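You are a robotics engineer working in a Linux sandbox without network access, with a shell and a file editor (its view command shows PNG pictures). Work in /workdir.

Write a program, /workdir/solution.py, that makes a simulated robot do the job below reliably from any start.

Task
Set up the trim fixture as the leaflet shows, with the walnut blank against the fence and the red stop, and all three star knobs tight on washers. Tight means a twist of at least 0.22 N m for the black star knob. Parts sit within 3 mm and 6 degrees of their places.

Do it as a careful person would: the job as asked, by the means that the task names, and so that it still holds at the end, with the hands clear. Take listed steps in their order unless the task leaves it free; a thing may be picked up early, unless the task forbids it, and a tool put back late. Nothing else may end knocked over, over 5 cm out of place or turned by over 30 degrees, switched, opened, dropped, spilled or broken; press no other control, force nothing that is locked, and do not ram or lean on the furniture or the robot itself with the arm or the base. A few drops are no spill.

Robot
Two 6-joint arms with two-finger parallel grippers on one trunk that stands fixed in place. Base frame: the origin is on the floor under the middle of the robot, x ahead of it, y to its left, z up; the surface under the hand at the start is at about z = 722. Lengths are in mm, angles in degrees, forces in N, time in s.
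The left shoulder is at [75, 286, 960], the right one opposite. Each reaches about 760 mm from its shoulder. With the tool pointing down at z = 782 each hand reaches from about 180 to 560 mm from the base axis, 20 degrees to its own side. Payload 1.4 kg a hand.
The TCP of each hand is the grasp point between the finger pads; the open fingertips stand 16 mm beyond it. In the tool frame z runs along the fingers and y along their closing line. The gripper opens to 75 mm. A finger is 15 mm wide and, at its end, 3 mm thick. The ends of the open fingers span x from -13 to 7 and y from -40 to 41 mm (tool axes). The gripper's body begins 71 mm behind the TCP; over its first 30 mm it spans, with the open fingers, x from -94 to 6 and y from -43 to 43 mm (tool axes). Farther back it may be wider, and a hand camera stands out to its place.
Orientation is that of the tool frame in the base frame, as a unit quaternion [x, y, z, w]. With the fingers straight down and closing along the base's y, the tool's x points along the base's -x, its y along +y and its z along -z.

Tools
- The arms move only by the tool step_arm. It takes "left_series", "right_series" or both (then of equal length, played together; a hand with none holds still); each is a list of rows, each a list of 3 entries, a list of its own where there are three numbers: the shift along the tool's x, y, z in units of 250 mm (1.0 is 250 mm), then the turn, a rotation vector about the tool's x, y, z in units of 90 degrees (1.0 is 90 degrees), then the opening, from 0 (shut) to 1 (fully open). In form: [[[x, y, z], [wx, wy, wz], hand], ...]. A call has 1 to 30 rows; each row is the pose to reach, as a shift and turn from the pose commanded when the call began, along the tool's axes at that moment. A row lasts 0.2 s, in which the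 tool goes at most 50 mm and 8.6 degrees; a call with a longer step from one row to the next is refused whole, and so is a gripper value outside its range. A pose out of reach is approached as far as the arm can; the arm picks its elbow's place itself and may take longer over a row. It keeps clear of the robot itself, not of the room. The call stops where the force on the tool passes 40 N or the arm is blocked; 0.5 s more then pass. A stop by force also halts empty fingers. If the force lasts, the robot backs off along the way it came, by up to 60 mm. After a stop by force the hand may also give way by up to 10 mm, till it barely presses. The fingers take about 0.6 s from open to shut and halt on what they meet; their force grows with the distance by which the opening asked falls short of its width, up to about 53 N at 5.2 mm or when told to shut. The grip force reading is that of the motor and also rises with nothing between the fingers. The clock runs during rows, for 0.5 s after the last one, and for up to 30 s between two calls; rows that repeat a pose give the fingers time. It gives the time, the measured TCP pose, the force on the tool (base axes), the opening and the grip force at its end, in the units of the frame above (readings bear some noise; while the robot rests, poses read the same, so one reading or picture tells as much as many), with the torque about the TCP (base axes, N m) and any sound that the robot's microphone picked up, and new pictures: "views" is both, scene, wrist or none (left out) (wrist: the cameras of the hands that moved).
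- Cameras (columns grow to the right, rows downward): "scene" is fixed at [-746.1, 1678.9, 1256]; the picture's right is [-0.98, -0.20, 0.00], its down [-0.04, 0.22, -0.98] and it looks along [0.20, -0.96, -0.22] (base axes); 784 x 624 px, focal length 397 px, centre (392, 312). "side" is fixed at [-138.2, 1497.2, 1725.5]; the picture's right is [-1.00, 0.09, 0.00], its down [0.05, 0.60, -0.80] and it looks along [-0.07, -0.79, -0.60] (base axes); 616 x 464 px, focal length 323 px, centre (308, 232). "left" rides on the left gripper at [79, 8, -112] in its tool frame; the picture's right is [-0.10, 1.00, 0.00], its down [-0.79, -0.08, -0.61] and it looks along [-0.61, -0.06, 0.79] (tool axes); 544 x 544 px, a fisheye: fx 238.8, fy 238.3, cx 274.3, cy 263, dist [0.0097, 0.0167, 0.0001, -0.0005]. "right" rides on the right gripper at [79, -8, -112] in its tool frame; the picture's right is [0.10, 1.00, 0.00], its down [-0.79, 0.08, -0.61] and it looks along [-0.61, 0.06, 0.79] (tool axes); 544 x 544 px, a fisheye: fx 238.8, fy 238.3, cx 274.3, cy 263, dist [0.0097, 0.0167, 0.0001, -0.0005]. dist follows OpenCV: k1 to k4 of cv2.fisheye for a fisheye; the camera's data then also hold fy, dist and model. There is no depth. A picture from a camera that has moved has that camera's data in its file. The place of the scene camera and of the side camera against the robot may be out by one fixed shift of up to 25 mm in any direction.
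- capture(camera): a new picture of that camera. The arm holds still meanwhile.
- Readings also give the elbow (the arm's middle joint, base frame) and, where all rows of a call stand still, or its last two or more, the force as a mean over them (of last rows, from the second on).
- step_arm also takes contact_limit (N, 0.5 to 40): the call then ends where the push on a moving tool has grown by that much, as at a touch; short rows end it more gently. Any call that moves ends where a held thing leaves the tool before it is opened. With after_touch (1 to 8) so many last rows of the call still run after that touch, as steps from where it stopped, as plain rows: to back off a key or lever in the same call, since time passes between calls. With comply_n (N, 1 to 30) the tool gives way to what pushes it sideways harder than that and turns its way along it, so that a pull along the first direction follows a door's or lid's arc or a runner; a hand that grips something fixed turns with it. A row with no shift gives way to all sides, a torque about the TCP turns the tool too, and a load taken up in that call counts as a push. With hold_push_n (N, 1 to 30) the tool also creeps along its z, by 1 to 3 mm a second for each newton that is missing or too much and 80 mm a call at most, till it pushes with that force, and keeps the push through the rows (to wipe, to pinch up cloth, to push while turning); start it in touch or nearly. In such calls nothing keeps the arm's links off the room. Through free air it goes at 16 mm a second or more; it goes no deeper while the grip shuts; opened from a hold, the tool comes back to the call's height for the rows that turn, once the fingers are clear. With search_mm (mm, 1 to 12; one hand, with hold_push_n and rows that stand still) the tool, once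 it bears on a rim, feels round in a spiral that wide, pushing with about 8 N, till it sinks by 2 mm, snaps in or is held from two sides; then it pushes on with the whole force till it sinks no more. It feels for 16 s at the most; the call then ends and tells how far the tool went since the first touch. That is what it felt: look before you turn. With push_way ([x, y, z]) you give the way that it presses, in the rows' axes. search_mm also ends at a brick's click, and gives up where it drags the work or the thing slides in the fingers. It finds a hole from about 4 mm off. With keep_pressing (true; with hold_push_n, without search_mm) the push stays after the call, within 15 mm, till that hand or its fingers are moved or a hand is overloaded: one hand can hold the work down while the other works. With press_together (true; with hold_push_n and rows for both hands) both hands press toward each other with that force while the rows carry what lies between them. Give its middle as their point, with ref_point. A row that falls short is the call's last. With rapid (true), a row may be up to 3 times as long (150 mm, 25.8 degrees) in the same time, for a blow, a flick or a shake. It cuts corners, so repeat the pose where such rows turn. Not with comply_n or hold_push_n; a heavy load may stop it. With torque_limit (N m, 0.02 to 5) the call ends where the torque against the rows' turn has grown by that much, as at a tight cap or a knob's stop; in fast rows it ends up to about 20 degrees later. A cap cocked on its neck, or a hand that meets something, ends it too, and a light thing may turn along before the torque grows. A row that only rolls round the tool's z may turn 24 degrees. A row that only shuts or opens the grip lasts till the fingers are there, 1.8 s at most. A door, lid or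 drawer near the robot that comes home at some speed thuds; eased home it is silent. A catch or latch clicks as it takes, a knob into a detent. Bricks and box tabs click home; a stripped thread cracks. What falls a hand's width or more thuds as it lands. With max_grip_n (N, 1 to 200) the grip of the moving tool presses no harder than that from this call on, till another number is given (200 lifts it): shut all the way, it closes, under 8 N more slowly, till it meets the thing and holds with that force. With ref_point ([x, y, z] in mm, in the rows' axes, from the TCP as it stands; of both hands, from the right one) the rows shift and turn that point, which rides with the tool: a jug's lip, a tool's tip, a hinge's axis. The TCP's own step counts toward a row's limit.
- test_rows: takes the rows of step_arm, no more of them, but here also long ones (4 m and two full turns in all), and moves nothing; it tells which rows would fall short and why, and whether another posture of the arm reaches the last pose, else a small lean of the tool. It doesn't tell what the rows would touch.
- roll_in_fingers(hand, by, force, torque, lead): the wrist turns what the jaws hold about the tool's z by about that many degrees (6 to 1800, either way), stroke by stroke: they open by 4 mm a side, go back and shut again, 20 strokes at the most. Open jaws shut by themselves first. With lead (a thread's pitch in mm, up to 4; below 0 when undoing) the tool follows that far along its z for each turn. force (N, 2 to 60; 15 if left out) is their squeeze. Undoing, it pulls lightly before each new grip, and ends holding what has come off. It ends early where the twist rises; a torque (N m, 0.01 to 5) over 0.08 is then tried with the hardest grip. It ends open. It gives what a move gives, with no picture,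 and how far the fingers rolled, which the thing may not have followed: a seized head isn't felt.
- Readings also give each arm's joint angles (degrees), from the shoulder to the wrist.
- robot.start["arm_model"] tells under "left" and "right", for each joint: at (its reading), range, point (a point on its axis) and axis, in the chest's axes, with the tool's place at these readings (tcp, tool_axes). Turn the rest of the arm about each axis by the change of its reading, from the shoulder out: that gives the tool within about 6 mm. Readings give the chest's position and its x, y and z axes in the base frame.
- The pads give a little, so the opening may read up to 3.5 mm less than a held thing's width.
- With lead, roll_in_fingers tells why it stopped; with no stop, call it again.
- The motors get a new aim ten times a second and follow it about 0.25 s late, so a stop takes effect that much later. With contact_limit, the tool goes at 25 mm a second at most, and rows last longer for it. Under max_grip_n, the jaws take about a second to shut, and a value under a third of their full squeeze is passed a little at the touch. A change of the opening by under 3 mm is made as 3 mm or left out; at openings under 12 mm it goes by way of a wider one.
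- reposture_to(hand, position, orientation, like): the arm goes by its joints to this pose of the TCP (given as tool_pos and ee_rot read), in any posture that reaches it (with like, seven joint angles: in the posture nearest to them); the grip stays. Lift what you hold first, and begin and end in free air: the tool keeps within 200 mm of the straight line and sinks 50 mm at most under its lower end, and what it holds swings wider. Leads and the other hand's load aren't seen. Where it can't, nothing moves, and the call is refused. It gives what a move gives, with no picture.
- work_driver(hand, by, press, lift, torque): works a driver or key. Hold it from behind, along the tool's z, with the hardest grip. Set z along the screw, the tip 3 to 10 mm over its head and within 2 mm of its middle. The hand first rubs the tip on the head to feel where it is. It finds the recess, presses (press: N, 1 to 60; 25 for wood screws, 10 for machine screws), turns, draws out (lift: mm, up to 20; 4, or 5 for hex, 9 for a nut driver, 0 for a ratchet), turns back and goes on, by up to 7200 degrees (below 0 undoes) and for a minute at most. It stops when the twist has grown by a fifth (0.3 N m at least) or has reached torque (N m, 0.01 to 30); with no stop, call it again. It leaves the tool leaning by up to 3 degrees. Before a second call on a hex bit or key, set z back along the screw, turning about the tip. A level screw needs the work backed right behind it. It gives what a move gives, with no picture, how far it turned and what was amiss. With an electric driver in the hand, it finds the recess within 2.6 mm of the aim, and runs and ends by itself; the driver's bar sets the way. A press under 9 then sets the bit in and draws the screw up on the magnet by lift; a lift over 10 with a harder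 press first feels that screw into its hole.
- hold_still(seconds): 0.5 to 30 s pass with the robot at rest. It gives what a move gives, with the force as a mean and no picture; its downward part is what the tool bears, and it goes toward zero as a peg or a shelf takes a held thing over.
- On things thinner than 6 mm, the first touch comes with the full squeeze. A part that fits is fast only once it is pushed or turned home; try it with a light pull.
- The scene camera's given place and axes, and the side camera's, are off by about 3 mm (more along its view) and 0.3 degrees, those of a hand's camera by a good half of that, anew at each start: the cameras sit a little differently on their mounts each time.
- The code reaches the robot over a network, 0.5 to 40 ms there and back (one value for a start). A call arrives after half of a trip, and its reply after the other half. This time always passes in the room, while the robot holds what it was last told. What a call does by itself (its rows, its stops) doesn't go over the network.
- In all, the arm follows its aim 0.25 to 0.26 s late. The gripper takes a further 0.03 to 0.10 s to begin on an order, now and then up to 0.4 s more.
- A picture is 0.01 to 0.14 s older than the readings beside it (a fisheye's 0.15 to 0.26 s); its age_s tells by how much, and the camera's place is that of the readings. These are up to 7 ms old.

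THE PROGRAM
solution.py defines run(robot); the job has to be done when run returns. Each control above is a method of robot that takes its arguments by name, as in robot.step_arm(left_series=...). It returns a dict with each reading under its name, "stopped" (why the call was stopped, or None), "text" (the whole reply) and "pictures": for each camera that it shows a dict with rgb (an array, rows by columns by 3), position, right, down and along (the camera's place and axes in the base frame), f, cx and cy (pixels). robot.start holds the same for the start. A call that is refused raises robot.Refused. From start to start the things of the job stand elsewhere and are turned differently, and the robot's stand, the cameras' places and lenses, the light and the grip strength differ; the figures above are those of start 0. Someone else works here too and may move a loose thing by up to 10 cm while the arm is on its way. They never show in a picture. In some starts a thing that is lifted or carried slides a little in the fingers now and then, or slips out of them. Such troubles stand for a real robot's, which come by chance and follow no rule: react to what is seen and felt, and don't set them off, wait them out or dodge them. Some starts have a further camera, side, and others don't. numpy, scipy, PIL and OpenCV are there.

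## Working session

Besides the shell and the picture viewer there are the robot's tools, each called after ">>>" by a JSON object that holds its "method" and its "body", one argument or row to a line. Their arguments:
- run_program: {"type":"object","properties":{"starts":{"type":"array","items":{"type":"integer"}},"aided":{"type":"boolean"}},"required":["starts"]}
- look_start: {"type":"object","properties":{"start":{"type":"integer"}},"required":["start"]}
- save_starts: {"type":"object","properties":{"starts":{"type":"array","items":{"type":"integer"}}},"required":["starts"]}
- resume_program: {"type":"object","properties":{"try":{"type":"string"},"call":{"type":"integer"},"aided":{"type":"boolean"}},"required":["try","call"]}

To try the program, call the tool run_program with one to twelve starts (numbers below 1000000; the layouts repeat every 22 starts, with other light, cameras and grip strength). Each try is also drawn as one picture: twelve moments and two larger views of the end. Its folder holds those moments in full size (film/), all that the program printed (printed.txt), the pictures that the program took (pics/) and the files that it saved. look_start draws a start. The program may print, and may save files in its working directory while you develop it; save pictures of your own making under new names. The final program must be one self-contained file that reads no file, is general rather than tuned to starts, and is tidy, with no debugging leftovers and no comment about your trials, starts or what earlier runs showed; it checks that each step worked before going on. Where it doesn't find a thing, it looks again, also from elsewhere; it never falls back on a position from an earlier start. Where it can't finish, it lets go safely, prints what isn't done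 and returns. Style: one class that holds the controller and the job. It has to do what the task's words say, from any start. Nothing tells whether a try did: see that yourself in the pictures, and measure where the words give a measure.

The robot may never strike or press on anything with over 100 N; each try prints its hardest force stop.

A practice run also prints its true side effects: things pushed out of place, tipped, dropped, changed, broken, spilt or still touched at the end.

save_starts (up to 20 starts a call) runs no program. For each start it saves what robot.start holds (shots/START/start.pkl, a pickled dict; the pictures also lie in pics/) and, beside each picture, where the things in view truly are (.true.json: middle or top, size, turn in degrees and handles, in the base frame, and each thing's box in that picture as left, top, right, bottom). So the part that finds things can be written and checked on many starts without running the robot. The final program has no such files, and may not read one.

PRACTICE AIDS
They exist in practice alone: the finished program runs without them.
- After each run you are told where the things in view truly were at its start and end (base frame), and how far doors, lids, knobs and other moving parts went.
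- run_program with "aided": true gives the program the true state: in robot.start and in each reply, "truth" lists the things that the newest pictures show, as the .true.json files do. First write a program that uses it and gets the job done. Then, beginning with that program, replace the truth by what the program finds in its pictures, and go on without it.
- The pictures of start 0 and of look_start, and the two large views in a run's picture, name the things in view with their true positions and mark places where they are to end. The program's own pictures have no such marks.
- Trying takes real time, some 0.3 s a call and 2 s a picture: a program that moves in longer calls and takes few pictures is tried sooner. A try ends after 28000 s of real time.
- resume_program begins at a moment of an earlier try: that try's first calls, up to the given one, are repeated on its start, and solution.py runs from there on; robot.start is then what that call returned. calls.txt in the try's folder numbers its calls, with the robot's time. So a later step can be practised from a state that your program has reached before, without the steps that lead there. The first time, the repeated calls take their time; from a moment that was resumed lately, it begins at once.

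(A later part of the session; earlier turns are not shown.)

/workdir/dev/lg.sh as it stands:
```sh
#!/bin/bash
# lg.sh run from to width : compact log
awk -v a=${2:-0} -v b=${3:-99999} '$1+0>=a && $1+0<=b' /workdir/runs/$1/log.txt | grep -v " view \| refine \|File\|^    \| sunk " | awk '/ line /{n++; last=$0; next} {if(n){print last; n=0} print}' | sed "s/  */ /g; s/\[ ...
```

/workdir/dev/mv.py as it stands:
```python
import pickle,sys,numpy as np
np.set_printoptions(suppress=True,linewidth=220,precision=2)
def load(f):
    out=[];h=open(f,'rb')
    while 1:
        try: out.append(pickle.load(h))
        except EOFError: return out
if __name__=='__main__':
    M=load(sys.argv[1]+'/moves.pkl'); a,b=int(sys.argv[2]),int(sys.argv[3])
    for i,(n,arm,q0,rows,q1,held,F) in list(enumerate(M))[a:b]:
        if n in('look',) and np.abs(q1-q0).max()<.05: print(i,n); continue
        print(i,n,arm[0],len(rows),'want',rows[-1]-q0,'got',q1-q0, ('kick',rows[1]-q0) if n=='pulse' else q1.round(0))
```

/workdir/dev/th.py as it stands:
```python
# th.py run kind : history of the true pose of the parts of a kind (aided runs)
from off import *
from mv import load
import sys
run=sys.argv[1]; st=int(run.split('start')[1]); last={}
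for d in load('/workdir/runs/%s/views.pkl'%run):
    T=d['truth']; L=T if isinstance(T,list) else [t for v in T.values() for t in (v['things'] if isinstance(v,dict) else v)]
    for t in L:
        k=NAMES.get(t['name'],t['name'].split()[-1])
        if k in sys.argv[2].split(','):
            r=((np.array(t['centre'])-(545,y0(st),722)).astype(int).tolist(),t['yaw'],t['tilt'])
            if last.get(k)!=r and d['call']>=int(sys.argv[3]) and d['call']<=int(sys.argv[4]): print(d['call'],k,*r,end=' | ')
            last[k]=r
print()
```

>>> {"method": "run_program", "body": {
  "starts": [242,243,244,245,247,250,251,253,254,256,259,260],
  "aided": true
}}

```text
start 242: the program ran to its end; ended at 2223 s after 1043 calls; force stops 0; side effects: none; picture: runs/022_start242/film.png
truly, at the start (base frame, mm): brass dowel pin middle [460.0, -183.0, 759.0], turned -90.0 degrees; brass dowel pin middle [460.0, -227.0, 759.0], turned -90.0 degrees; beech fence bar middle [545.0, 345.0, 749.0], turned 0.0 degrees; red stop block middle [631.0, -106.0, 742.0], turned -156.0 degrees; walnut edging blank middle [600.0, 418.0, 744.0], turned -178.0 degrees; yellow featherboard middle [592.0, 501.0, 742.0], turned -158.0 degrees; thick steel washer middle [460.0, -122.0, 743.0], turned -90.0 degrees; thick steel washer middle [515.0, -122.0, 743.0], turned -90.0 degrees; black star knob middle [443.0, -48.0, 746.0], turned -74.0 degrees; black star knob middle [530.0, -195.0, 746.0], turned 0.0 degrees; black star knob middle [558.0, -314.0, 734.0], turned -119.0 degrees; studded fixture plate middle [510.0, 140.0, 759.0], turned -90.0 degrees; fixture parts board middle [545.0, 140.0, 735.0], turned -90.0 degrees
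truly, at the end (base frame, mm): brass dowel pin middle [558.0, 241.0, 764.0], turned -45.0 degrees; brass dowel pin middle [558.0, 40.0, 764.0], turned -77.0 degrees; beech fence bar middle [558.0, 140.0, 766.0], turned -90.0 degrees; red stop block middle [507.0, 28.0, 759.0], turned -91.0 degrees; walnut edging blank middle [537.0, 159.0, 761.0], turned 90.0 degrees; yellow featherboard middle [500.0, 176.0, 759.0], turned -90.0 degrees; thick steel washer middle [486.0, 221.0, 768.0], turned -75.0 degrees; thick steel washer middle [485.0, 130.0, 768.0], turned -75.0 degrees; thick steel washer middle [493.0, 28.0, 768.0], turned -75.0 degrees; black star knob middle [486.0, 220.0, 782.0], turned -79.0 degrees; black star knob middle [486.0, 130.0, 782.0], turned 82.0 degrees; black star knob middle [494.0, 28.0, 782.0], turned -151.0 degrees; studded fixture plate middle [510.0, 140.0, 759.0], turned -90.0 degrees; fixture parts board middle [545.0, 140.0, 735.0], turned -90.0 degrees
Trying again, since the knob is no longer where it was.
The trim fixture is set up.

start 243: the program ran to its end; ended at 2122 s after 990 calls; force stops 0; side effects: none; picture: runs/022_start243/film.png
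truly, at the start (base frame, mm): brass dowel pin middle [460.0, -183.0, 759.0], turned -90.0 degrees; brass dowel pin middle [460.0, -227.0, 759.0], turned -90.0 degrees; beech fence bar middle [545.0, 345.0, 749.0], turned 0.0 degrees; red stop block middle [654.0, 36.0, 742.0], turned -144.0 degrees; walnut edging blank middle [545.0, 405.0, 744.0], turned 0.0 degrees; yellow featherboard middle [584.0, 504.0, 742.0], turned -165.0 degrees; thick steel washer middle [460.0, -122.0, 743.0], turned -90.0 degrees; thick steel washer middle [515.0, -122.0, 743.0], turned -90.0 degrees; thick steel washer middle [570.0, -122.0, 743.0], turned -90.0 degrees; black star knob middle [412.0, -77.0, 746.0], turned -177.0 degrees; black star knob middle [579.0, -179.0, 746.0], turned 58.0 degrees; black star knob middle [644.0, -277.0, 737.0], turned 152.0 degrees; studded fixture plate middle [510.0, 140.0, 759.0], turned -90.0 degrees; fixture parts board middle [545.0, 140.0, 735.0], turned -90.0 degrees
truly, at the end (base frame, mm): brass dowel pin middle [558.0, 240.0, 764.0], turned -57.0 degrees; brass dowel pin middle [557.0, 40.0, 764.0], turned -57.0 degrees; beech fence bar middle [557.0, 140.0, 766.0], turned -90.0 degrees; red stop block middle [506.0, 28.0, 759.0], turned -90.0 degrees; walnut edging blank middle [536.0, 160.0, 761.0], turned -90.0 degrees; yellow featherboard middle [500.0, 175.0, 759.0], turned -90.0 degrees; thick steel washer middle [486.0, 220.0, 768.0], turned -76.0 degrees; thick steel washer middle [485.0, 130.0, 768.0], turned -90.0 degrees; thick steel washer middle [493.0, 28.0, 768.0], turned -77.0 degrees; black star knob middle [486.0, 220.0, 782.0], turned -135.0 degrees; black star knob middle [494.0, 28.0, 782.0], turned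 135.0 degrees; black star knob middle [486.0, 130.0, 782.0], turned -89.0 degrees; studded fixture plate middle [510.0, 140.0, 759.0], turned -90.0 degrees; fixture parts board middle [545.0, 140.0, 735.0], turned -90.0 degrees
Trying again, since the knob is no longer where it was.
The trim fixture is set up.

start 244: the program ran to its end; ended at 2340 s after 1101 calls; force stops 0; side effects: none; picture: runs/022_start244/film.png
truly, at the start (base frame, mm): brass dowel pin middle [460.0, -183.0, 759.0], turned -90.0 degrees; brass dowel pin middle [460.0, -227.0, 759.0], turned -90.0 degrees; beech fence bar middle [545.0, 345.0, 749.0], turned 0.0 degrees; red stop block middle [687.0, 90.0, 742.0], turned 179.0 degrees; walnut edging blank middle [545.0, 405.0, 744.0], turned 0.0 degrees; yellow featherboard middle [572.0, 527.0, 742.0], turned -136.0 degrees; thick steel washer middle [460.0, -122.0, 743.0], turned -90.0 degrees; thick steel washer middle [515.0, -122.0, 743.0], turned -90.0 degrees; thick steel washer middle [570.0, -122.0, 743.0], turned -90.0 degrees; black star knob middle [367.0, -89.0, 739.0], turned 119.0 degrees; black star knob middle [539.0, -278.0, 737.0], turned -157.0 degrees; black star knob middle [636.0, -159.0, 746.0], turned 132.0 degrees
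truly, at the end (base frame, mm): brass dowel pin middle [558.0, 240.0, 764.0], turned -59.0 degrees; brass dowel pin middle [558.0, 40.0, 764.0], turned -75.0 degrees; beech fence bar middle [558.0, 140.0, 766.0], turned 90.0 degrees; red stop block middle [507.0, 28.0, 759.0], turned -90.0 degrees; walnut edging blank middle [537.0, 160.0, 761.0], turned -90.0 degrees; yellow featherboard middle [501.0, 176.0, 759.0], turned -90.0 degrees; thick steel washer middle [487.0, 220.0, 768.0], turned -76.0 degrees; thick steel washer middle [486.0, 130.0, 768.0], turned -62.0 degrees; thick steel washer middle [494.0, 28.0, 768.0], turned -77.0 degrees; black star knob middle [486.0, 220.0, 782.0], turned -145.0 degrees; black star knob middle [494.0, 28.0, 782.0], turned 148.0 degrees; black star knob middle [486.0, 130.0, 782.0], turned -148.0 degrees; studded fixture plate middle [510.0, 140.0, 759.0], turned -90.0 degrees; fixture parts board middle [545.0, 140.0, 735.0], turned -90.0 degrees
Trying again, since the stop is no longer where it was.
Trying again, since the left arm was stopped: stopped in row 9 (left hand): the held thing left the tool; the commanded pose is now the measured one.
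Trying again, since the washer is no longer where it was.
The trim fixture is set up.

start 245: the program ran to its end; ended at 2182 s after 1030 calls; force stops 0; side effects: none; picture: runs/022_start245/film.png
truly, at the start (base frame, mm): brass dowel pin middle [460.0, -183.0, 759.0], turned -90.0 degrees; brass dowel pin middle [460.0, -227.0, 759.0], turned -90.0 degrees; beech fence bar middle [545.0, 345.0, 749.0], turned 0.0 degrees; red stop block middle [658.0, 142.0, 742.0], turned 87.0 degrees; walnut edging blank middle [590.0, 398.0, 744.0], turned -3.0 degrees; yellow featherboard middle [626.0, 514.0, 742.0], turned -107.0 degrees; thick steel washer middle [460.0, -122.0, 743.0], turned -90.0 degrees; thick steel washer middle [515.0, -122.0, 743.0], turned -90.0 degrees; thick steel washer middle [570.0, -122.0, 743.0], turned -90.0 degrees; black star knob middle [370.0, -90.0, 737.0], turned 34.0 degrees; black star knob middle [579.0, -271.0, 735.0], turned 163.0 degrees; black star knob middle [605.0, -195.0, 746.0], turned 0.0 degrees; studded fixture plate middle [510.0, 140.0, 759.0], turned -90.0 degrees; fixture parts board middle [545.0, 140.0, 735.0], turned -90.0 degrees
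truly, at the end (base frame, mm): brass dowel pin middle [559.0, 40.0, 764.0], turned -84.0 degrees; brass dowel pin middle [559.0, 240.0, 764.0], turned -32.0 degrees; beech fence bar middle [559.0, 141.0, 766.0], turned -90.0 degrees; red stop block middle [507.0, 28.0, 759.0], turned -91.0 degrees; walnut edging blank middle [538.0, 159.0, 761.0], turned -90.0 degrees; yellow featherboard middle [502.0, 175.0, 759.0], turned -90.0 degrees; thick steel washer middle [486.0, 220.0, 768.0], turned -75.0 degrees; thick steel washer middle [487.0, 130.0, 768.0], turned -63.0 degrees; thick steel washer middle [494.0, 28.0, 768.0], turned -78.0 degrees; black star knob middle [487.0, 220.0, 782.0], turned 137.0 degrees; black star knob middle [495.0, 28.0, 782.0], turned -151.0 degrees; black star knob middle [487.0, 130.0, 782.0], turned 91.0 degrees; studded fixture plate middle [511.0, 140.0, 759.0], turned -90.0 degrees; fixture parts board middle [545.0, 140.0, 735.0], turned -90.0 degrees
Trying again, since the left arm was stopped: stopped in row 9 (left hand): the held thing left the tool; the commanded pose is now the measured one.
The trim fixture is set up.

start 247: the program ran to its end; ended at 2349 s after 1099 calls; force stops 1, the hardest at 40 N; side effects: none; picture: runs/022_start247/film.png
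truly, at the start (base frame, mm): brass dowel pin middle [460.0, -283.0, 759.0], turned -90.0 degrees; brass dowel pin middle [460.0, -327.0, 759.0], turned -90.0 degrees; beech fence bar middle [545.0, 245.0, 749.0], turned 0.0 degrees; red stop block middle [606.0, -156.0, 742.0], turned 84.0 degrees; walnut edging blank middle [545.0, 305.0, 744.0], turned 0.0 degrees; yellow featherboard middle [630.0, 413.0, 742.0], turned -59.0 degrees; thick steel washer middle [460.0, -222.0, 743.0], turned -90.0 degrees; thick steel washer middle [515.0, -222.0, 743.0], turned -90.0 degrees; thick steel washer middle [570.0, -222.0, 743.0], turned -90.0 degrees; black star knob middle [365.0, -151.0, 739.0], turned 80.0 degrees; black star knob middle [532.0, -315.0, 746.0], turned -86.0 degrees; black star knob middle [642.0, -278.0, 746.0], turned 6.0 degrees; studded fixture plate middle [510.0, 40.0, 759.0], turned -90.0 degrees; fixture parts board middle [545.0, 40.0, 735.0], turned -90.0 degrees
truly, at the end (base frame, mm): brass dowel pin middle [557.0, 140.0, 764.0], turned -46.0 degrees; brass dowel pin middle [557.0, -60.0, 764.0], turned -62.0 degrees; beech fence bar middle [557.0, 40.0, 766.0], turned 90.0 degrees; red stop block middle [506.0, -73.0, 759.0], turned -93.0 degrees; walnut edging blank middle [536.0, 57.0, 761.0], turned -90.0 degrees; yellow featherboard middle [500.0, 76.0, 759.0], turned -90.0 degrees; thick steel washer middle [494.0, -72.0, 768.0], turned 179.0 degrees; thick steel washer middle [486.0, 120.0, 768.0], turned -64.0 degrees; thick steel washer middle [484.0, 30.0, 768.0], turned -78.0 degrees; black star knob middle [485.0, 120.0, 782.0], turned 35.0 degrees; black star knob middle [493.0, -72.0, 782.0], turned -30.0 degrees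; black star knob middle [485.0, 30.0, 782.0], turned 26.0 degrees
Trying again, since the stop is no longer where it was.
Trying again, since the right arm was stopped: stopped in row 4 (right hand): the force on the tool passed its limit at 40 N (the readings are from after the stop); the commanded pose is now the measured one.
Trying again, since the left arm was stopped: stopped in row 4 (left hand): the held thing left the tool; the commanded pose is now the measured one.
The trim fixture is set up.

start 250: the program ran to its end; ended at 2221 s after 1061 calls; force stops 0; side effects: none; picture: runs/022_start250/film.png
truly, at the start (base frame, mm): brass dowel pin middle [460.0, -183.0, 759.0], turned -90.0 degrees; brass dowel pin middle [460.0, -227.0, 759.0], turned -90.0 degrees; beech fence bar middle [545.0, 345.0, 749.0], turned 0.0 degrees; red stop block middle [655.0, 4.0, 742.0], turned 142.0 degrees; walnut edging blank middle [545.0, 405.0, 744.0], turned 0.0 degrees; yellow featherboard middle [605.0, 546.0, 741.0], turned 48.0 degrees; thick steel washer middle [460.0, -122.0, 743.0], turned -90.0 degrees; thick steel washer middle [515.0, -122.0, 743.0], turned -90.0 degrees; thick steel washer middle [570.0, -122.0, 743.0], turned -90.0 degrees; black star knob middle [372.0, -69.0, 735.0], turned -25.0 degrees; black star knob middle [510.0, -236.0, 746.0], turned 60.0 degrees; black star knob middle [596.0, -243.0, 746.0], turned -169.0 degrees; studded fixture plate middle [510.0, 140.0, 759.0], turned -90.0 degrees; fixture parts board middle [545.0, 140.0, 735.0], turned -90.0 degrees
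truly, at the end (base frame, mm): brass dowel pin middle [559.0, 240.0, 764.0], turned -45.0 degrees; brass dowel pin middle [558.0, 40.0, 764.0], turned -76.0 degrees; beech fence bar middle [559.0, 140.0, 766.0], turned -90.0 degrees; red stop block middle [507.0, 27.0, 759.0], turned -92.0 degrees; walnut edging blank middle [538.0, 158.0, 761.0], turned 90.0 degrees; yellow featherboard middle [501.0, 175.0, 759.0], turned -90.0 degrees; thick steel washer middle [486.0, 220.0, 768.0], turned -76.0 degrees; thick steel washer middle [486.0, 130.0, 768.0], turned -75.0 degrees; thick steel washer middle [494.0, 28.0, 768.0], turned -77.0 degrees; black star knob middle [486.0, 220.0, 782.0], turned -12.0 degrees; black star knob middle [486.0, 130.0, 782.0], turned 157.0 degrees; black star knob middle [494.0, 28.0, 782.0], turned -151.0 degrees; studded fixture plate middle [510.0, 140.0, 759.0], turned -90.0 degrees
Trying again, since the blank is no longer where it was.
The trim fixture is set up.

start 251: the program ran to its end; ended at 2061 s after 952 calls; force stops 0; side effects: none; picture: runs/022_start251/film.png
truly, at the start (base frame, mm): brass dowel pin middle [460.0, -133.0, 759.0], turned -90.0 degrees; brass dowel pin middle [460.0, -177.0, 759.0], turned -90.0 degrees; beech fence bar middle [545.0, 395.0, 749.0], turned 0.0 degrees; red stop block middle [678.0, -9.0, 742.0], turned -16.0 degrees; walnut edging blank middle [545.0, 455.0, 744.0], turned 0.0 degrees; yellow featherboard middle [640.0, 524.0, 742.0], turned -176.0 degrees; thick steel washer middle [460.0, -72.0, 743.0], turned -90.0 degrees; thick steel washer middle [515.0, -72.0, 743.0], turned -90.0 degrees; thick steel washer middle [570.0, -72.0, 743.0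], turned -90.0 degrees; black star knob middle [394.0, -44.0, 746.0], turned -88.0 degrees; black star knob middle [551.0, -204.0, 746.0], turned -44.0 degrees; black star knob middle [638.0, -88.0, 746.0], turned -24.0 degrees; studded fixture plate middle [510.0, 190.0, 759.0], turned -90.0 degrees; fixture parts board middle [545.0, 190.0, 735.0], turned -90.0 degrees
truly, at the end (base frame, mm): brass dowel pin middle [558.0, 290.0, 764.0], turned -45.0 degrees; brass dowel pin middle [558.0, 90.0, 764.0], turned -59.0 degrees; beech fence bar middle [557.0, 190.0, 766.0], turned -90.0 degrees; red stop block middle [506.0, 78.0, 759.0], turned -91.0 degrees; walnut edging blank middle [536.0, 209.0, 761.0], turned -90.0 degrees; yellow featherboard middle [501.0, 224.0, 759.0], turned -90.0 degrees; thick steel washer middle [485.0, 270.0, 768.0], turned -61.0 degrees; thick steel washer middle [485.0, 179.0, 768.0], turned -86.0 degrees; thick steel washer middle [493.0, 77.0, 768.0], turned -61.0 degrees; black star knob middle [486.0, 270.0, 782.0], turned -75.0 degrees; black star knob middle [493.0, 78.0, 782.0], turned -12.0 degrees; black star knob middle [485.0, 180.0, 782.0], turned 36.0 degrees; studded fixture plate middle [509.0, 190.0, 759.0], turned -90.0 degrees; fixture parts board middle [545.0, 190.0, 735.0], turned -90.0 degrees
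Trying again, since the left arm was stopped: stopped in row 7 (left hand): the held thing left the tool; the commanded pose is now the measured one.
Trying again, since the left arm was stopped: stopped in row 8 (left hand): the held thing left the tool; the commanded pose is now the measured one.
Trying again, since the left arm was stopped: stopped in row 6 (left hand): the held thing left the tool; the commanded pose is now the measured one.
The trim fixture is set up.

start 253: the program ran to its end; ended at 2332 s after 1105 calls; force stops 0; side effects: none; picture: runs/022_start253/film.png
truly, at the start (base frame, mm): brass dowel pin middle [460.0, -183.0, 759.0], turned -90.0 degrees; brass dowel pin middle [460.0, -227.0, 759.0], turned -90.0 degrees; beech fence bar middle [545.0, 345.0, 749.0], turned 0.0 degrees; red stop block middle [680.0, 122.0, 742.0], turned -169.0 degrees; walnut edging blank middle [632.0, 408.0, 744.0], turned 176.0 degrees; yellow featherboard middle [544.0, 529.0, 742.0], turned -111.0 degrees; thick steel washer middle [460.0, -122.0, 743.0], turned -90.0 degrees; thick steel washer middle [515.0, -122.0, 743.0], turned -90.0 degrees; thick steel washer middle [570.0, -122.0, 743.0], turned -90.0 degrees; black star knob middle [418.0, -62.0, 746.0], turned -100.0 degrees; black star knob middle [556.0, -272.0, 735.0], turned -62.0 degrees; black star knob middle [625.0, -275.0, 737.0], turned -6.0 degrees; studded fixture plate middle [510.0, 140.0, 759.0], turned -90.0 degrees; fixture parts board middle [545.0, 140.0, 735.0], turned -90.0 degrees
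truly, at the end (base frame, mm): brass dowel pin middle [558.0, 240.0, 764.0], turned -58.0 degrees; brass dowel pin middle [556.0, 40.0, 764.0], turned -78.0 degrees; beech fence bar middle [556.0, 141.0, 766.0], turned -90.0 degrees; red stop block middle [505.0, 28.0, 759.0], turned -91.0 degrees; walnut edging blank middle [536.0, 160.0, 761.0], turned 90.0 degrees; yellow featherboard middle [500.0, 175.0, 759.0], turned -90.0 degrees; thick steel washer middle [485.0, 221.0, 768.0], turned -75.0 degrees; thick steel washer middle [485.0, 131.0, 768.0], turned -91.0 degrees; thick steel washer middle [492.0, 29.0, 768.0], turned -77.0 degrees; black star knob middle [486.0, 220.0, 782.0], turned -71.0 degrees; black star knob middle [485.0, 130.0, 782.0], turned 93.0 degrees; black star knob middle [492.0, 28.0, 782.0], turned 77.0 degrees; studded fixture plate middle [509.0, 140.0, 759.0], turned -90.0 degrees; fixture parts board middle [545.0, 140.0, 735.0], turned -90.0 degrees
Trying again, since the stop is no longer where it was.
The trim fixture is set up.

start 254: the program ran to its end; ended at 2012 s after 938 calls; force stops 0; side effects: none; picture: runs/022_start254/film.png
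truly, at the start (base frame, mm): brass dowel pin middle [460.0, -183.0, 759.0], turned -90.0 degrees; brass dowel pin middle [460.0, -227.0, 759.0], turned -90.0 degrees; beech fence bar middle [545.0, 345.0, 749.0], turned 0.0 degrees; red stop block middle [644.0, -69.0, 742.0], turned -8.0 degrees; walnut edging blank middle [610.0, 393.0, 744.0], turned -178.0 degrees; yellow featherboard middle [492.0, 544.0, 741.0], turned 99.0 degrees; thick steel washer middle [460.0, -122.0, 743.0], turned -90.0 degrees; thick steel washer middle [515.0, -122.0, 743.0], turned -90.0 degrees; thick steel washer middle [570.0, -122.0, 743.0], turned -90.0 degrees; black star knob middle [470.0, -65.0, 746.0], turned 0.0 degrees; black star knob middle [516.0, -247.0, 746.0], turned -72.0 degrees; black star knob middle [566.0, -190.0, 746.0], turned -4.0 degrees; studded fixture plate middle [510.0, 140.0, 759.0], turned -90.0 degrees; fixture parts board middle [545.0, 140.0, 735.0], turned -90.0 degrees
truly, at the end (base frame, mm): brass dowel pin middle [557.0, 240.0, 764.0], turned -44.0 degrees; brass dowel pin middle [558.0, 40.0, 764.0], turned -76.0 degrees; beech fence bar middle [557.0, 140.0, 766.0], turned -90.0 degrees; red stop block middle [506.0, 27.0, 759.0], turned -90.0 degrees; walnut edging blank middle [536.0, 159.0, 761.0], turned 90.0 degrees; yellow featherboard middle [499.0, 175.0, 759.0], turned -90.0 degrees; thick steel washer middle [485.0, 220.0, 768.0], turned -61.0 degrees; thick steel washer middle [485.0, 130.0, 768.0], turned -60.0 degrees; thick steel washer middle [493.0, 27.0, 768.0], turned -61.0 degrees; black star knob middle [485.0, 220.0, 782.0], turned 48.0 degrees; black star knob middle [493.0, 28.0, 782.0], turned -30.0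 degrees; black star knob middle [485.0, 130.0, 782.0], turned 19.0 degrees; studded fixture plate middle [509.0, 140.0, 759.0], turned -90.0 degrees; fixture parts board middle [545.0, 140.0, 735.0], turned -90.0 degrees
The trim fixture is set up.

start 256: the program ran to its end; ended at 3700 s after 2056 calls; force stops 1, the hardest at 46 N; side effects: none; picture: runs/022_start256/film.png
truly, at the start (base frame, mm): brass dowel pin middle [460.0, -183.0, 759.0], turned -90.0 degrees; brass dowel pin middle [460.0, -227.0, 759.0], turned -90.0 degrees; beech fence bar middle [545.0, 345.0, 749.0], turned 0.0 degrees; red stop block middle [652.0, 124.0, 742.0], turned -71.0 degrees; walnut edging blank middle [545.0, 405.0, 744.0], turned 0.0 degrees; yellow featherboard middle [501.0, 533.0, 742.0], turned -105.0 degrees; thick steel washer middle [460.0, -122.0, 743.0], turned -90.0 degrees; thick steel washer middle [515.0, -122.0, 743.0], turned -90.0 degrees; thick steel washer middle [570.0, -122.0, 743.0], turned -90.0 degrees; black star knob middle [366.0, -54.0, 737.0], turned -138.0 degrees; black star knob middle [510.0, -195.0, 746.0], turned 57.0 degrees; black star knob middle [629.0, -239.0, 746.0], turned -25.0 degrees; studded fixture plate middle [510.0, 140.0, 759.0], turned -90.0 degrees; fixture parts board middle [545.0, 140.0, 735.0], turned -90.0 degrees
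truly, at the end (base frame, mm): brass dowel pin middle [557.0, 239.0, 764.0], turned -34.0 degrees; brass dowel pin middle [557.0, 39.0, 764.0], turned -79.0 degrees; beech fence bar middle [557.0, 139.0, 766.0], turned -90.0 degrees; red stop block middle [506.0, 27.0, 759.0], turned -90.0 degrees; walnut edging blank middle [536.0, 159.0, 761.0], turned -90.0 degrees; yellow featherboard middle [500.0, 174.0, 759.0], turned -90.0 degrees; thick steel washer middle [486.0, 219.0, 768.0], turned -75.0 degrees; thick steel washer middle [485.0, 129.0, 768.0], turned -75.0 degrees; thick steel washer middle [493.0, 27.0, 768.0], turned -61.0 degrees; black star knob middle [486.0, 219.0, 782.0], turned -135.0 degrees; black star knob middle [486.0, 129.0, 782.0], turned 144.0 degrees; black star knob middle [494.0, 27.0, 782.0], turned -31.0 degrees; studded fixture plate middle [510.0, 139.0, 759.0], turned -90.0 degrees
Trying again, since the fence is not on its seat.
Trying again, since the fence is not on its seat.
Trying again, since the stop would not go on.
Trying again, since the stop would not go on.
Trying again, since the left arm was stopped: stopped in row 9 (left hand): the force on the tool passed its limit at 46 N (the readings are from after the stop) (hand on the robot's body); the commanded pose is now the measured one.
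The trim fixture is set up.

start 259: the program ran to its end; ended at 579 s after 219 calls; force stops 5, the hardest at 40 N; side effects: none; picture: runs/022_start259/film.png
truly, at the start (base frame, mm): brass dowel pin middle [460.0, -83.0, 759.0], turned -90.0 degrees; brass dowel pin middle [460.0, -127.0, 759.0], turned -90.0 degrees; beech fence bar middle [545.0, 445.0, 749.0], turned 0.0 degrees; red stop block middle [688.0, -31.0, 742.0], turned 118.0 degrees; walnut edging blank middle [545.0, 505.0, 744.0], turned 0.0 degrees; yellow featherboard middle [473.0, 613.0, 742.0], turned -139.0 degrees; thick steel washer middle [460.0, -22.0, 743.0], turned -90.0 degrees; thick steel washer middle [515.0, -22.0, 743.0], turned -90.0 degrees; thick steel washer middle [570.0, -22.0, 743.0], turned -90.0 degrees; black star knob middle [362.0, -3.0, 734.0], turned 30.0 degrees; black star knob middle [507.0, -147.0, 746.0], turned 66.0 degrees; black star knob middle [620.0, -117.0, 746.0], turned -59.0 degrees; studded fixture plate middle [510.0, 240.0, 759.0], turned -90.0 degrees; fixture parts board middle [545.0, 240.0, 735.0], turned -90.0 degrees
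truly, at the end (base frame, mm): brass dowel pin middle [460.0, -83.0, 759.0], turned -90.0 degrees; brass dowel pin middle [460.0, -127.0, 759.0], turned -90.0 degrees; beech fence bar middle [545.0, 445.0, 749.0], turned 0.0 degrees; red stop block middle [688.0, -32.0, 742.0], turned 118.0 degrees; walnut edging blank middle [545.0, 505.0, 744.0], turned 0.0 degrees; yellow featherboard middle [473.0, 613.0, 742.0], turned -139.0 degrees; thick steel washer middle [460.0, -22.0, 743.0], turned -90.0 degrees; thick steel washer middle [515.0, -22.0, 743.0], turned -90.0 degrees; thick steel washer middle [570.0, -22.0, 743.0], turned -90.0 degrees; black star knob middle [362.0, -3.0, 734.0], turned 30.0 degrees; black star knob middle [507.0, -147.0, 746.0], turned 66.0 degrees; black star knob middle [620.0, -117.0, 746.0], turned -60.0 degrees; studded fixture plate middle [510.0, 240.0, 759.0], turned -90.0 degrees; fixture parts board middle [545.0, 240.0, 735.0], turned -90.0 degrees
Trying again, since the right arm was stopped: stopped in row 26 (right hand): the force on the tool passed its limit at 40 N (the readings are from after the stop); the commanded pose is now the measured one.
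Trying again, since neither hand can take the stop.
Trying again, since the right arm was stopped: stopped in row 27 (right hand): the force on the tool passed its limit at 40 N (the readings are from after the stop); the commanded pose is now the measured one.
Trying again, since the right arm was stopped: stopped in row 27 (right hand): the force on the tool passed its limit at 40 N (the readings are from after the stop); the commanded pose is now the measured one.
Trying again, since neither hand can take the stop.
Trying again, since the right arm was stopped: stopped in row 27 (right hand): the force on the tool passed its limit at 40 N (the readings are from after the stop); the commanded pose is now the measured one.
Trying again, since the right arm was stopped: stopped in row 27 (right hand): the force on the tool passed its limit at 40 N (the readings are from after the stop); the commanded pose is now the measured one.
Gave up, since it went wrong too often. Not done: pin, pin, fence, stop, blank, featherboard, washer, washer, washer, knob, knob, knob.

start 260: the program ran to its end; ended at 2299 s after 1104 calls; force stops 0; side effects: none; picture: runs/022_start260/film.png
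truly, at the start (base frame, mm): brass dowel pin middle [460.0, -183.0, 759.0], turned -90.0 degrees; brass dowel pin middle [460.0, -227.0, 759.0], turned -90.0 degrees; beech fence bar middle [545.0, 345.0, 749.0], turned 0.0 degrees; red stop block middle [655.0, 25.0, 742.0], turned -118.0 degrees; walnut edging blank middle [569.0, 418.0, 744.0], turned 9.0 degrees; yellow featherboard middle [512.0, 538.0, 742.0], turned 26.0 degrees; thick steel washer middle [460.0, -122.0, 743.0], turned -90.0 degrees; thick steel washer middle [515.0, -122.0, 743.0], turned -90.0 degrees; thick steel washer middle [570.0, -122.0, 743.0], turned -90.0 degrees; black star knob middle [405.0, -85.0, 746.0], turned 93.0 degrees; black star knob middle [566.0, -229.0, 746.0], turned 24.0 degrees; black star knob middle [628.0, -282.0, 739.0], turned -11.0 degrees; studded fixture plate middle [510.0, 140.0, 759.0], turned -90.0 degrees; fixture parts board middle [545.0, 140.0, 735.0], turned -90.0 degrees
truly, at the end (base frame, mm): brass dowel pin middle [558.0, 241.0, 764.0], turned -58.0 degrees; brass dowel pin middle [557.0, 41.0, 764.0], turned -59.0 degrees; beech fence bar middle [557.0, 141.0, 766.0], turned -90.0 degrees; red stop block middle [506.0, 29.0, 759.0], turned -91.0 degrees; walnut edging blank middle [536.0, 160.0, 761.0], turned -90.0 degrees; yellow featherboard middle [500.0, 177.0, 759.0], turned -90.0 degrees; thick steel washer middle [485.0, 221.0, 768.0], turned -76.0 degrees; thick steel washer middle [485.0, 131.0, 768.0], turned -61.0 degrees; thick steel washer middle [492.0, 29.0, 768.0], turned -76.0 degrees; black star knob middle [486.0, 221.0, 782.0], turned 104.0 degrees; black star knob middle [485.0, 131.0, 782.0], turned 96.0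 degrees; black star knob middle [493.0, 29.0, 782.0], turned -106.0 degrees; studded fixture plate middle [509.0, 141.0, 759.0], turned -90.0 degrees; fixture parts board middle [545.0, 140.0, 735.0], turned -90.0 degrees
The trim fixture is set up.
```

```bash
cd /workdir
for r in 242 243 244 245 247 250 251 253; do echo "== $r"; dev/lg.sh 022_start$r 0 9999 150 | grep -B3 -A4 MISHAP | grep -v "stroke\|^--\|CKPT"; done
```

```text
== 242
795 PLAN knob left 11.29 2.2 54
798 hover knob 0.14
798 hover-truth [-213. -321.8 17.5] ([-213, -321, 17], 179, 90)
798 MISHAP the knob is no longer where it was
804 fetch knob [-213. -321.8 25. ] [((0.35), [-212.8, -321.4, 17.5])]
804 PLAN knob left 11.29 2.21 54
807 hover knob 0.16
807 hover-truth [-212.9 -321.9 17.5] ([-213, -321, 17], 179, 90)
== 243
611 PLAN knob left 3.11 0.04 1
613 hover knob 0.0
613 hover-truth [-211.1 -142.2 12.2] ([-220, -84, 12], 106, 0)
613 MISHAP the knob is no longer where it was
618 fetch knob [99.2 -417. 25. ] [((0.38), [98.8, -416.9, 15.1])]
618 PLAN knob right 17.96 4.16 32
620 hover knob 0.27
620 hover-truth [99.1 -417.2 15.2] ([99, -417, 15], 152, 53)
== 244
206 PLAN stop left 4.37 0.6 1
209 hover stop 0.0
209 hover-truth [-210.2 -139.3 8.5] ([-258, -128, 8], -176, 0)
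209 MISHAP the stop is no longer where it was
215 fetch stop [-210.2 -139.3 25. ] [((0.65), [-258.4, -128.7, 8.9])]
215 PLAN stop left 4.18 0.44 1
218 hover stop 0.67
218 hover-truth [-258.7 -128.2 9. ] ([-258, -128, 8], -176, 0)
299 hover featherboard 0.63
299 hover-truth [26.8 387.3 19.6] ([27, 387, 20], -136, 0)
302 gripped 58.3 [-0.8 -0.2 0.2 -0.2 0. 0. ]
306 MISHAP the left arm was stopped: stopped in row 9 (left hand): the held thing left the tool; the commanded pose is now the measured one
311 fetch featherboard [30.1 387.4 25. ] [((0.61), [25.7, 382.2, 19.9])]
311 PLAN featherboard left 7.4 1.31 1
313 hover featherboard 0.63
313 hover-truth [25.6 383. 19.5] ([26, 382, 20], -130, 0)
407 PLAN washer right 5.97 1.36 1
409 hover washer 0.25
409 hover-truth [25.2 -262.5 21.4] ([25, -262, 21], -90, 0)
409 MISHAP the washer is no longer where it was
413 fetch washer [25.2 -262.5 25. ] []
417 fetch washer [90. -220. 12.] [((0.47), [24.8, -262.5, 21.5])]
417 PLAN washer right 5.96 1.36 1
419 hover washer 0.27
== 245
39 hover pin 0.24
39 hover-truth [-84.8 -323. 34.7] ([-85, -323, 37], -90, 0)
47 gripped 8.6 [2.4 -0.1 2.1 0. -0.7 0.4]
51 MISHAP the left arm was stopped: stopped in row 9 (left hand): the held thing left the tool; the commanded pose is now the measured one
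57 fetch pin [-83.8 -370.5 25. ] [((0.33), [-85.6, -367.1, 36.9])]
57 PLAN pin right 13.1 1.0 2
59 hover pin 0.4
59 hover-truth [-85.8 -367.1 36.9] ([-85, -367, 37], -90, 0)
== 247
205 PLAN stop right 9.4 1.05 4
207 hover stop 0.0
207 hover-truth [61. -196.9 20.7] ([118, -134, 20], 83, 0)
207 MISHAP the stop is no longer where it was
211 fetch stop [61. -196.9 25. ] [((0.6), [118, -134.3, 20.3])]
211 PLAN stop right 13.07 3.55 4
213 hover stop 0.54
213 hover-truth [117.7 -134.7 20.3] ([118, -134, 20], 83, 0)
366 PLAN washer right 10.46 2.5 1
368 hover washer 0.36
368 hover-truth [-84.7 -262.1 21.3] ([-85, -262, 21], -90, 0)
373 MISHAP the right arm was stopped: stopped in row 4 (right hand): the force on the tool passed its limit at 40 N (the readings are from after the s
378 fetch washer [-30.2 -262.4 25. ] [((0.52), [-29.9, -262.2, 21.3])]
378 PLAN washer right 10.47 2.5 1
380 hover washer 0.38
380 hover-truth [-29.6 -261.9 21.3] ([-30, -262, 21], -90, 0)
797 knob 0.34 [0.1 0. -0.3 -0.1 -0. 0.6]
812 knob 0.29 [0. 0. 0.4 -0. -0. 5.6]
825 MISHAP the left arm was stopped: stopped in row 4 (left hand): the held thing left the tool; the commanded pose is now the measured one
826 screw left 120 0.63 30.0 20.0
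828 knob 0.26 [0.2 -0.3 0.5 0. -0. -9.9]
835 SEAT knob 0.3 [0.2 -0.2 0.4 0. -0.3 12.2]
== 250
210 PLAN blank left 5.42 0.5 1
212 hover blank 0.0
212 hover-truth [-0.3 264.7 22.8] ([-38, 211, 22], -1, 0)
212 MISHAP the blank is no longer where it was
216 fetch blank [-0.3 264.7 25. ] [((0.53), [-39.8, 210.9, 22.2])]
216 PLAN blank left 5.01 0.09 1
218 hover blank 0.45
218 hover-truth [-39.2 211.2 22.1] ([-38, 211, 22], -1, 0)
== 251
731 knob 0.34 [-0.1 -0.2 0.8 0.1 0. 0.4]
748 knob 0.36 [-0.1 -0.2 0.1 0.1 0. 6. ]
760 MISHAP the left arm was stopped: stopped in row 7 (left hand): the held thing left the tool; the commanded pose is now the measured one
761 screw left 120 0.18 45.0 0.0
763 knob 0.4 [0.2 -0.1 -0.4 -0. 0. -10.1]
773 MISHAP the left arm was stopped: stopped in row 8 (left hand): the held thing left the tool; the commanded pose is now the measured one
774 screw left 120 0.18 45.0 0.0
776 knob 0.38 [0.2 -0. 0.1 -0. 0. -3.5]
788 MISHAP the left arm was stopped: stopped in row 6 (left hand): the held thing left the tool; the commanded pose is now the measured one
789 screw left 120 0.18 45.0 0.0
791 knob 0.4 [0.2 -0.1 0. -0. 0. -1.3]
798 SEAT knob 0.44 [0.2 -0.1 -0.3 0.1 0.6 12. ]
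== 253
172 PLAN stop left 4.2 0.76 1
174 hover stop 0.0
174 hover-truth [-208.7 -141.9 8. ] ([-217, -220, 8], 169, 0)
174 MISHAP the stop is no longer where it was
179 fetch stop [-208.7 -141.9 25. ] [((0.63), [-216.9, -220.7, 8.2])]
179 PLAN stop left 4.22 0.77 1
181 hover stop 0.61
181 hover-truth [-217.1 -220.5 8.1] ([-217, -220, 8], 169, 0)
```

```bash
cd /workdir; echo == 251; dev/lg.sh 022_start251 700 800 130; echo == 247; dev/lg.sh 022_start247 780 840 130; echo; sed -n '755,762p' runs/022_start251/calls.txt | cut -c1-250
```

```text
== 251
701 knob 0.38 [0. -0.2 -0.2 0.1 0. 0.9]
714 stroke 0.86 -120.0 60.59 34.6 0.03 [-0.6 -0.8 -0.9]
716 knob 0.4 [0.1 -0.1 -0.2 0.1 0. 1. ]
729 stroke 0.96 -120.0 60.0 34.6 0.02 [0.9 0.4 0.8]
731 knob 0.34 [-0.1 -0.2 0.8 0.1 0. 0.4]
746 stroke 0.42 -120.0 60.39 34.6 0.4 [-0.4 -0.2 0.3]
748 knob 0.36 [-0.1 -0.2 0.1 0.1 0. 6. ]
760 MISHAP the left arm was stopped: stopped in row 7 (left hand): the held thing left the tool; the commanded pose is now the mea
761 screw left 120 0.18 45.0 0.0
763 knob 0.4 [0.2 -0.1 -0.4 -0. 0. -10.1]
773 MISHAP the left arm was stopped: stopped in row 8 (left hand): the held thing left the tool; the commanded pose is now the mea
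774 screw left 120 0.18 45.0 0.0
776 knob 0.38 [0.2 -0. 0.1 -0. 0. -3.5]
788 MISHAP the left arm was stopped: stopped in row 6 (left hand): the held thing left the tool; the commanded pose is now the mea
789 screw left 120 0.18 45.0 0.0
791 knob 0.4 [0.2 -0.1 0. -0. 0. -1.3]
795 stroke -9.0 -21.34 59.79 35.9 0.57 [-1.5 0. 0.4]
798 SEAT knob 0.44 [0.2 -0.1 -0.3 0.1 0.6 12. ]
798 seat-truth 1 [-59.2 -10. 59.6] ([-59, -10, 60], 36, 0)
798 == CKPT 11 t=1681 real=2519 cpu=96
== 247
780 stroke 0.48 -120.0 60.95 34.6 0.05 [1.6 -1.5 0.5]
782 knob 0.31 [0.1 -0. -0.1 -0. 0. 0.8]
795 stroke 0.76 -120.0 60.43 34.6 -0.01 [0.6 0.4 -0.7]
797 knob 0.34 [0.1 0. -0.3 -0.1 -0. 0.6]
810 stroke 0.65 -120.0 59.73 34.9 0.44 [-0.4 -1.7 -0.3]
812 knob 0.29 [0. 0. 0.4 -0. -0. 5.6]
825 MISHAP the left arm was stopped: stopped in row 4 (left hand): the held thing left the tool; the commanded pose is now the mea
826 screw left 120 0.63 30.0 20.0
828 knob 0.26 [0.2 -0.3 0.5 0. -0. -9.9]
832 stroke -4.28 -17.14 60.17 36.5 0.52 [-2.7 2. -0.5]
835 SEAT knob 0.3 [0.2 -0.2 0.4 0. -0.3 12.2]
835 seat-truth 1 [-59.2 -10.1 60.3] ([-59, -10, 60], 25, 0)
835 == CKPT 11 t=1766 real=2603 cpu=111
840 fetch knob [-13.1 -355.1 25. ] [((0.54), [-12.9, -355.1, 23.9])]
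840 PLAN knob right 3.65 0.22 1

755 1593.3 s step_arm
756 1595.4 s step_arm
757 1597.5 s step_arm
758 1600.1 s step_arm
759 1600.8 s reposture_to
760 1601.8 s hold_still
761 1603.6 s step_arm
762 1607.5 s step_arm
```

```bash
cd /workdir; export OMP_NUM_THREADS=1 OPENBLAS_NUM_THREADS=1; echo == 245; dev/lg.sh 022_start245 26 175 150; python3 dev/th.py 022_start245 pin 36 175 | tr '|' '\n' | awk '{k=$3$4$5$6$7$8; if(!(k in s)){s[k]=1; printf "%s|",$0}}'
```

```text
== 245
26 survey [('fe', (0.61)), ('st', (0.7)), ('fe', (0.51)), ('bl', (0.54)), ('kn', (0.35)), ('kn', (0.34)), ('kn', (0.33)), ('pi', (0.31)), ('pi', (0.3)
31 fetch stop [112.9 1.7 25. ] [((0.65), [113, 1.5, 20.2])]
31 == CKPT 0 t=83 real=187 cpu=28
36 fetch pin [-84.1 -324.1 25. ] [((0.37), [-84.8, -322.9, 34.7])]
36 PLAN pin left 11.35 1.67 1
39 hover pin 0.24
39 hover-truth [-84.8 -323. 34.7] ([-85, -323, 37], -90, 0)
47 gripped 8.6 [2.4 -0.1 2.1 0. -0.7 0.4]
51 MISHAP the left arm was stopped: stopped in row 9 (left hand): the held thing left the tool; the commanded pose is now the measured one
57 fetch pin [-83.8 -370.5 25. ] [((0.33), [-85.6, -367.1, 36.9])]
57 PLAN pin right 13.1 1.0 2
59 hover pin 0.4
59 hover-truth [-85.8 -367.1 36.9] ([-85, -367, 37], -90, 0)
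63 gripped 8.7 [-0.3 0.2 0.2 -0. 0.2 -0. ]
73 line 1 [0.3 -0.4 0. -0.2 -0. -1.1] 4.55
76 entered [-0.2 -0.8 -12.3 -0. 0.3 -0.1] [-1.8 -1.6 0.3]
83 fetch pin [12.5 -100.9 25. ] [((0.53), [13.2, -100.6, 41.6])]
83 PLAN pin left 5.45 0.66 1
85 hover pin 0.36
85 hover-truth [12.9 -100.4 41.5] ([13, -100, 42], -61, 0)
90 gripped 8.7 [0.5 -0.4 -0.3 -0.2 -0.2 0. ]
114 line 4 [-0.2 0.2 0. -0. 0.4 -0.6] 5.21
117 entered [-0.3 -0.2 -11.2 0.2 0.1 -0.1] [-1. -0.2 -0.8]
120 SEAT pin 0.42 [-0.1 -0.1 -1. 0. -0.2 0. ]
120 seat-truth 1 [12.6 100. 41. ] ([13, 100, 42], -31, 0)
120 == CKPT 1 t=250 real=356 cpu=35
125 fetch pin [-85.8 -324.1 25. ] [((0.36), [-86, -323.4, 36.8])]
125 PLAN pin right 8.8 1.01 1
127 hover pin 0.34
127 hover-truth [-85.8 -323.4 36.7] ([-85, -323, 37], -100, 0)
130 gripped 8.7 [0.5 0.7 0.5 0. -0.1 0.1]
146 line 2 [0.4 -0.3 0. -0.1 -0.2 -3.4] 4.0
149 entered [0. -0.7 -12.5 -0.1 0.1 0. ] [-1.3 -1.5 -0.2]
152 SEAT pin 0.38 [0.3 -0.4 -0.6 0.1 -0.1 0. ]
152 seat-truth 1 [13. -100.5 41.4] ([13, -100, 42], -85, 0)
152 == CKPT 2 t=306 real=419 cpu=37
157 fetch fence [0.1 205.6 25. ] [((0.58), [-0.2, 205.4, 27])]
157 PLAN fence left 6.42 0.93 1
159 hover fence 0.62
159 hover-truth [-0. 205.3 26.8] ([0, 205, 27], 0, 0)
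162 gripped 29.6 [0.4 0.7 -0.7 -0. -0.2 -0. ]
36 pin [-85, -323, 37] -90.0 0 | 36 pin [-85, -367, 37] -90.0 0 | 48 pin [-86, -323, 37] -91.0 1 | 55 pin [-85, -323, 37] -100.0 0 | 67 pin [8, -97, 72] -60.0 1 | 69 pin [13, -102, 60] -61.0 1 | 73 pin [14, -98, 58] -60.0 0 | 76 pin [13, -100, 42] -61.0 1 | 81 pin [13, -100, 42] -61.0 0 | 94 pin [18, 104, 88] -30.0 1 | 96 pin [11, 100, 58] -31.0 1 | 101 pin [13, 99, 59] -31.0 1 | 106 pin [15, 101, 59] -31.0 0 | 111 pin [15, 99, 59] -31.0 0 | 114 pin [15, 99, 59] -30.0 0 | 117 pin [13, 100, 43] -31.0 0 | 120 pin [13, 100, 42] -31.0 0 | 131 pin [-86, -322, 37] -99.0 0 | 134 pin [13, -98, 77] -85.0 0 | 136 pin [16, -103, 61] -85.0 0 | 141 pin [13, -98, 57] -80.0 1 | 146 pin [14, -99, 58] -81.0 1 | 149 pin [13, -100, 42] -85.0 0 | |
```

```bash
cd /workdir; export OMP_NUM_THREADS=1 OPENBLAS_NUM_THREADS=1; cat dev/mv.py | head -30; cd dev; python3 mv.py 022_start247 2>&1 | head -3; cd ..; dev/lg.sh 022_start247 360 400 170; echo; dev/lg.sh 022_start259 0 70 170
```

```text
import pickle,sys,numpy as np
np.set_printoptions(suppress=True,linewidth=220,precision=2)
def load(f):
    out=[];h=open(f,'rb')
    while 1:
        try: out.append(pickle.load(h))
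        except EOFError: return out
if __name__=='__main__':
    M=load(sys.argv[1]+'/moves.pkl'); a,b=int(sys.argv[2]),int(sys.argv[3])
    for i,(n,arm,q0,rows,q1,held,F) in list(enumerate(M))[a:b]:
        if n in('look',) and np.abs(q1-q0).max()<.05: print(i,n); continue
        print(i,n,arm[0],len(rows),'want',rows[-1]-q0,'got',q1-q0, ('kick',rows[1]-q0) if n=='pulse' else q1.round(0))
Traceback (most recent call last):
  File "/workdir/dev/mv.py", line 9, in <module>
    M=load(sys.argv[1]+'/moves.pkl'); a,b=int(sys.argv[2]),int(sys.argv[3])
361 SEAT featherboard 0.46 [0.5 0.4 -0.2 -1.5 -0.5 0.4]
361 seat-truth 1 [-44.6 35.6 36.7] ([-44, 36, 37], -90, 0)
361 == CKPT 6 t=699 real=1005 cpu=65
366 fetch washer [-85.1 -262.3 25. ] [((0.53), [-85, -262.2, 21.3])]
366 PLAN washer right 10.46 2.5 1
368 hover washer 0.36
368 hover-truth [-84.7 -262.1 21.3] ([-85, -262, 21], -90, 0)
373 MISHAP the right arm was stopped: stopped in row 4 (right hand): the force on the tool passed its limit at 40 N (the readings are from after the stop); the commanded 
378 fetch washer [-30.2 -262.4 25. ] [((0.52), [-29.9, -262.2, 21.3])]
378 PLAN washer right 10.47 2.5 1
380 hover washer 0.38
380 hover-truth [-29.6 -261.9 21.3] ([-30, -262, 21], -90, 0)
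384 gripped 21.8 [0.7 0.4 1. 0.4 -0. 0.1]

26 survey [('fe', (0.54)), ('st', (0.61)), ('fe', (0.57)), ('bl', (0.6)), ('kn', (0.49)), ('kn', (0.43)), ('kn', (0.4)), ('pi', (0.34)), ('pi', (0.31)), ('wa', (0.62)), (
30 fetch stop [144.1 -271.5 25. ] [((0.61), [144.1, -271.7, 20])]
30 PLAN stop
30 DRAG right 4.63 [133.7 -278.7 43.8] [36.7 -318.9 43.8] [0.6 0.5 -0.6]
32 hover stop 0.54
32 hover-truth [144. -272.7 20.2] ([143, -271, 20], 118, 0)
38 MISHAP the right arm was stopped: stopped in row 26 (right hand): the force on the tool passed its limit at 40 N (the readings are from after the stop); the commanded 
44 fetch stop [144. -272.7 25. ] [((0.63), [144.2, -271.6, 19.8])]
44 PLAN stop
44 DRAG right 4.65 [133.8 -278.7 43.6] [36.8 -318.8 43.6] [0.6 0.5 -0.6]
46 hover stop 0.52
46 hover-truth [143.9 -272.7 20.1] ([143, -271, 20], 118, 0)
53 pressed [-19.8 -5.7 -17.3 -1.5 4.8 0.2] [2.4 1.3 6.6]
59 fetch stop [46.9 -312.9 25. ] [((0.57), [144.1, -271.5, 19.9])]
59 PLAN stop
59 DRAG right 4.66 [133.8 -278.6 43.7] [36.8 -318.8 43.7] [0.6 0.5 -0.6]
61 hover stop 0.56
61 hover-truth [143.8 -271.1 20.1] ([143, -271, 20], 118, 0)
67 pressed [-19.1 -6.5 -17.6 -1.5 4.9 -0.3] [2.4 1.3 6.9]
```

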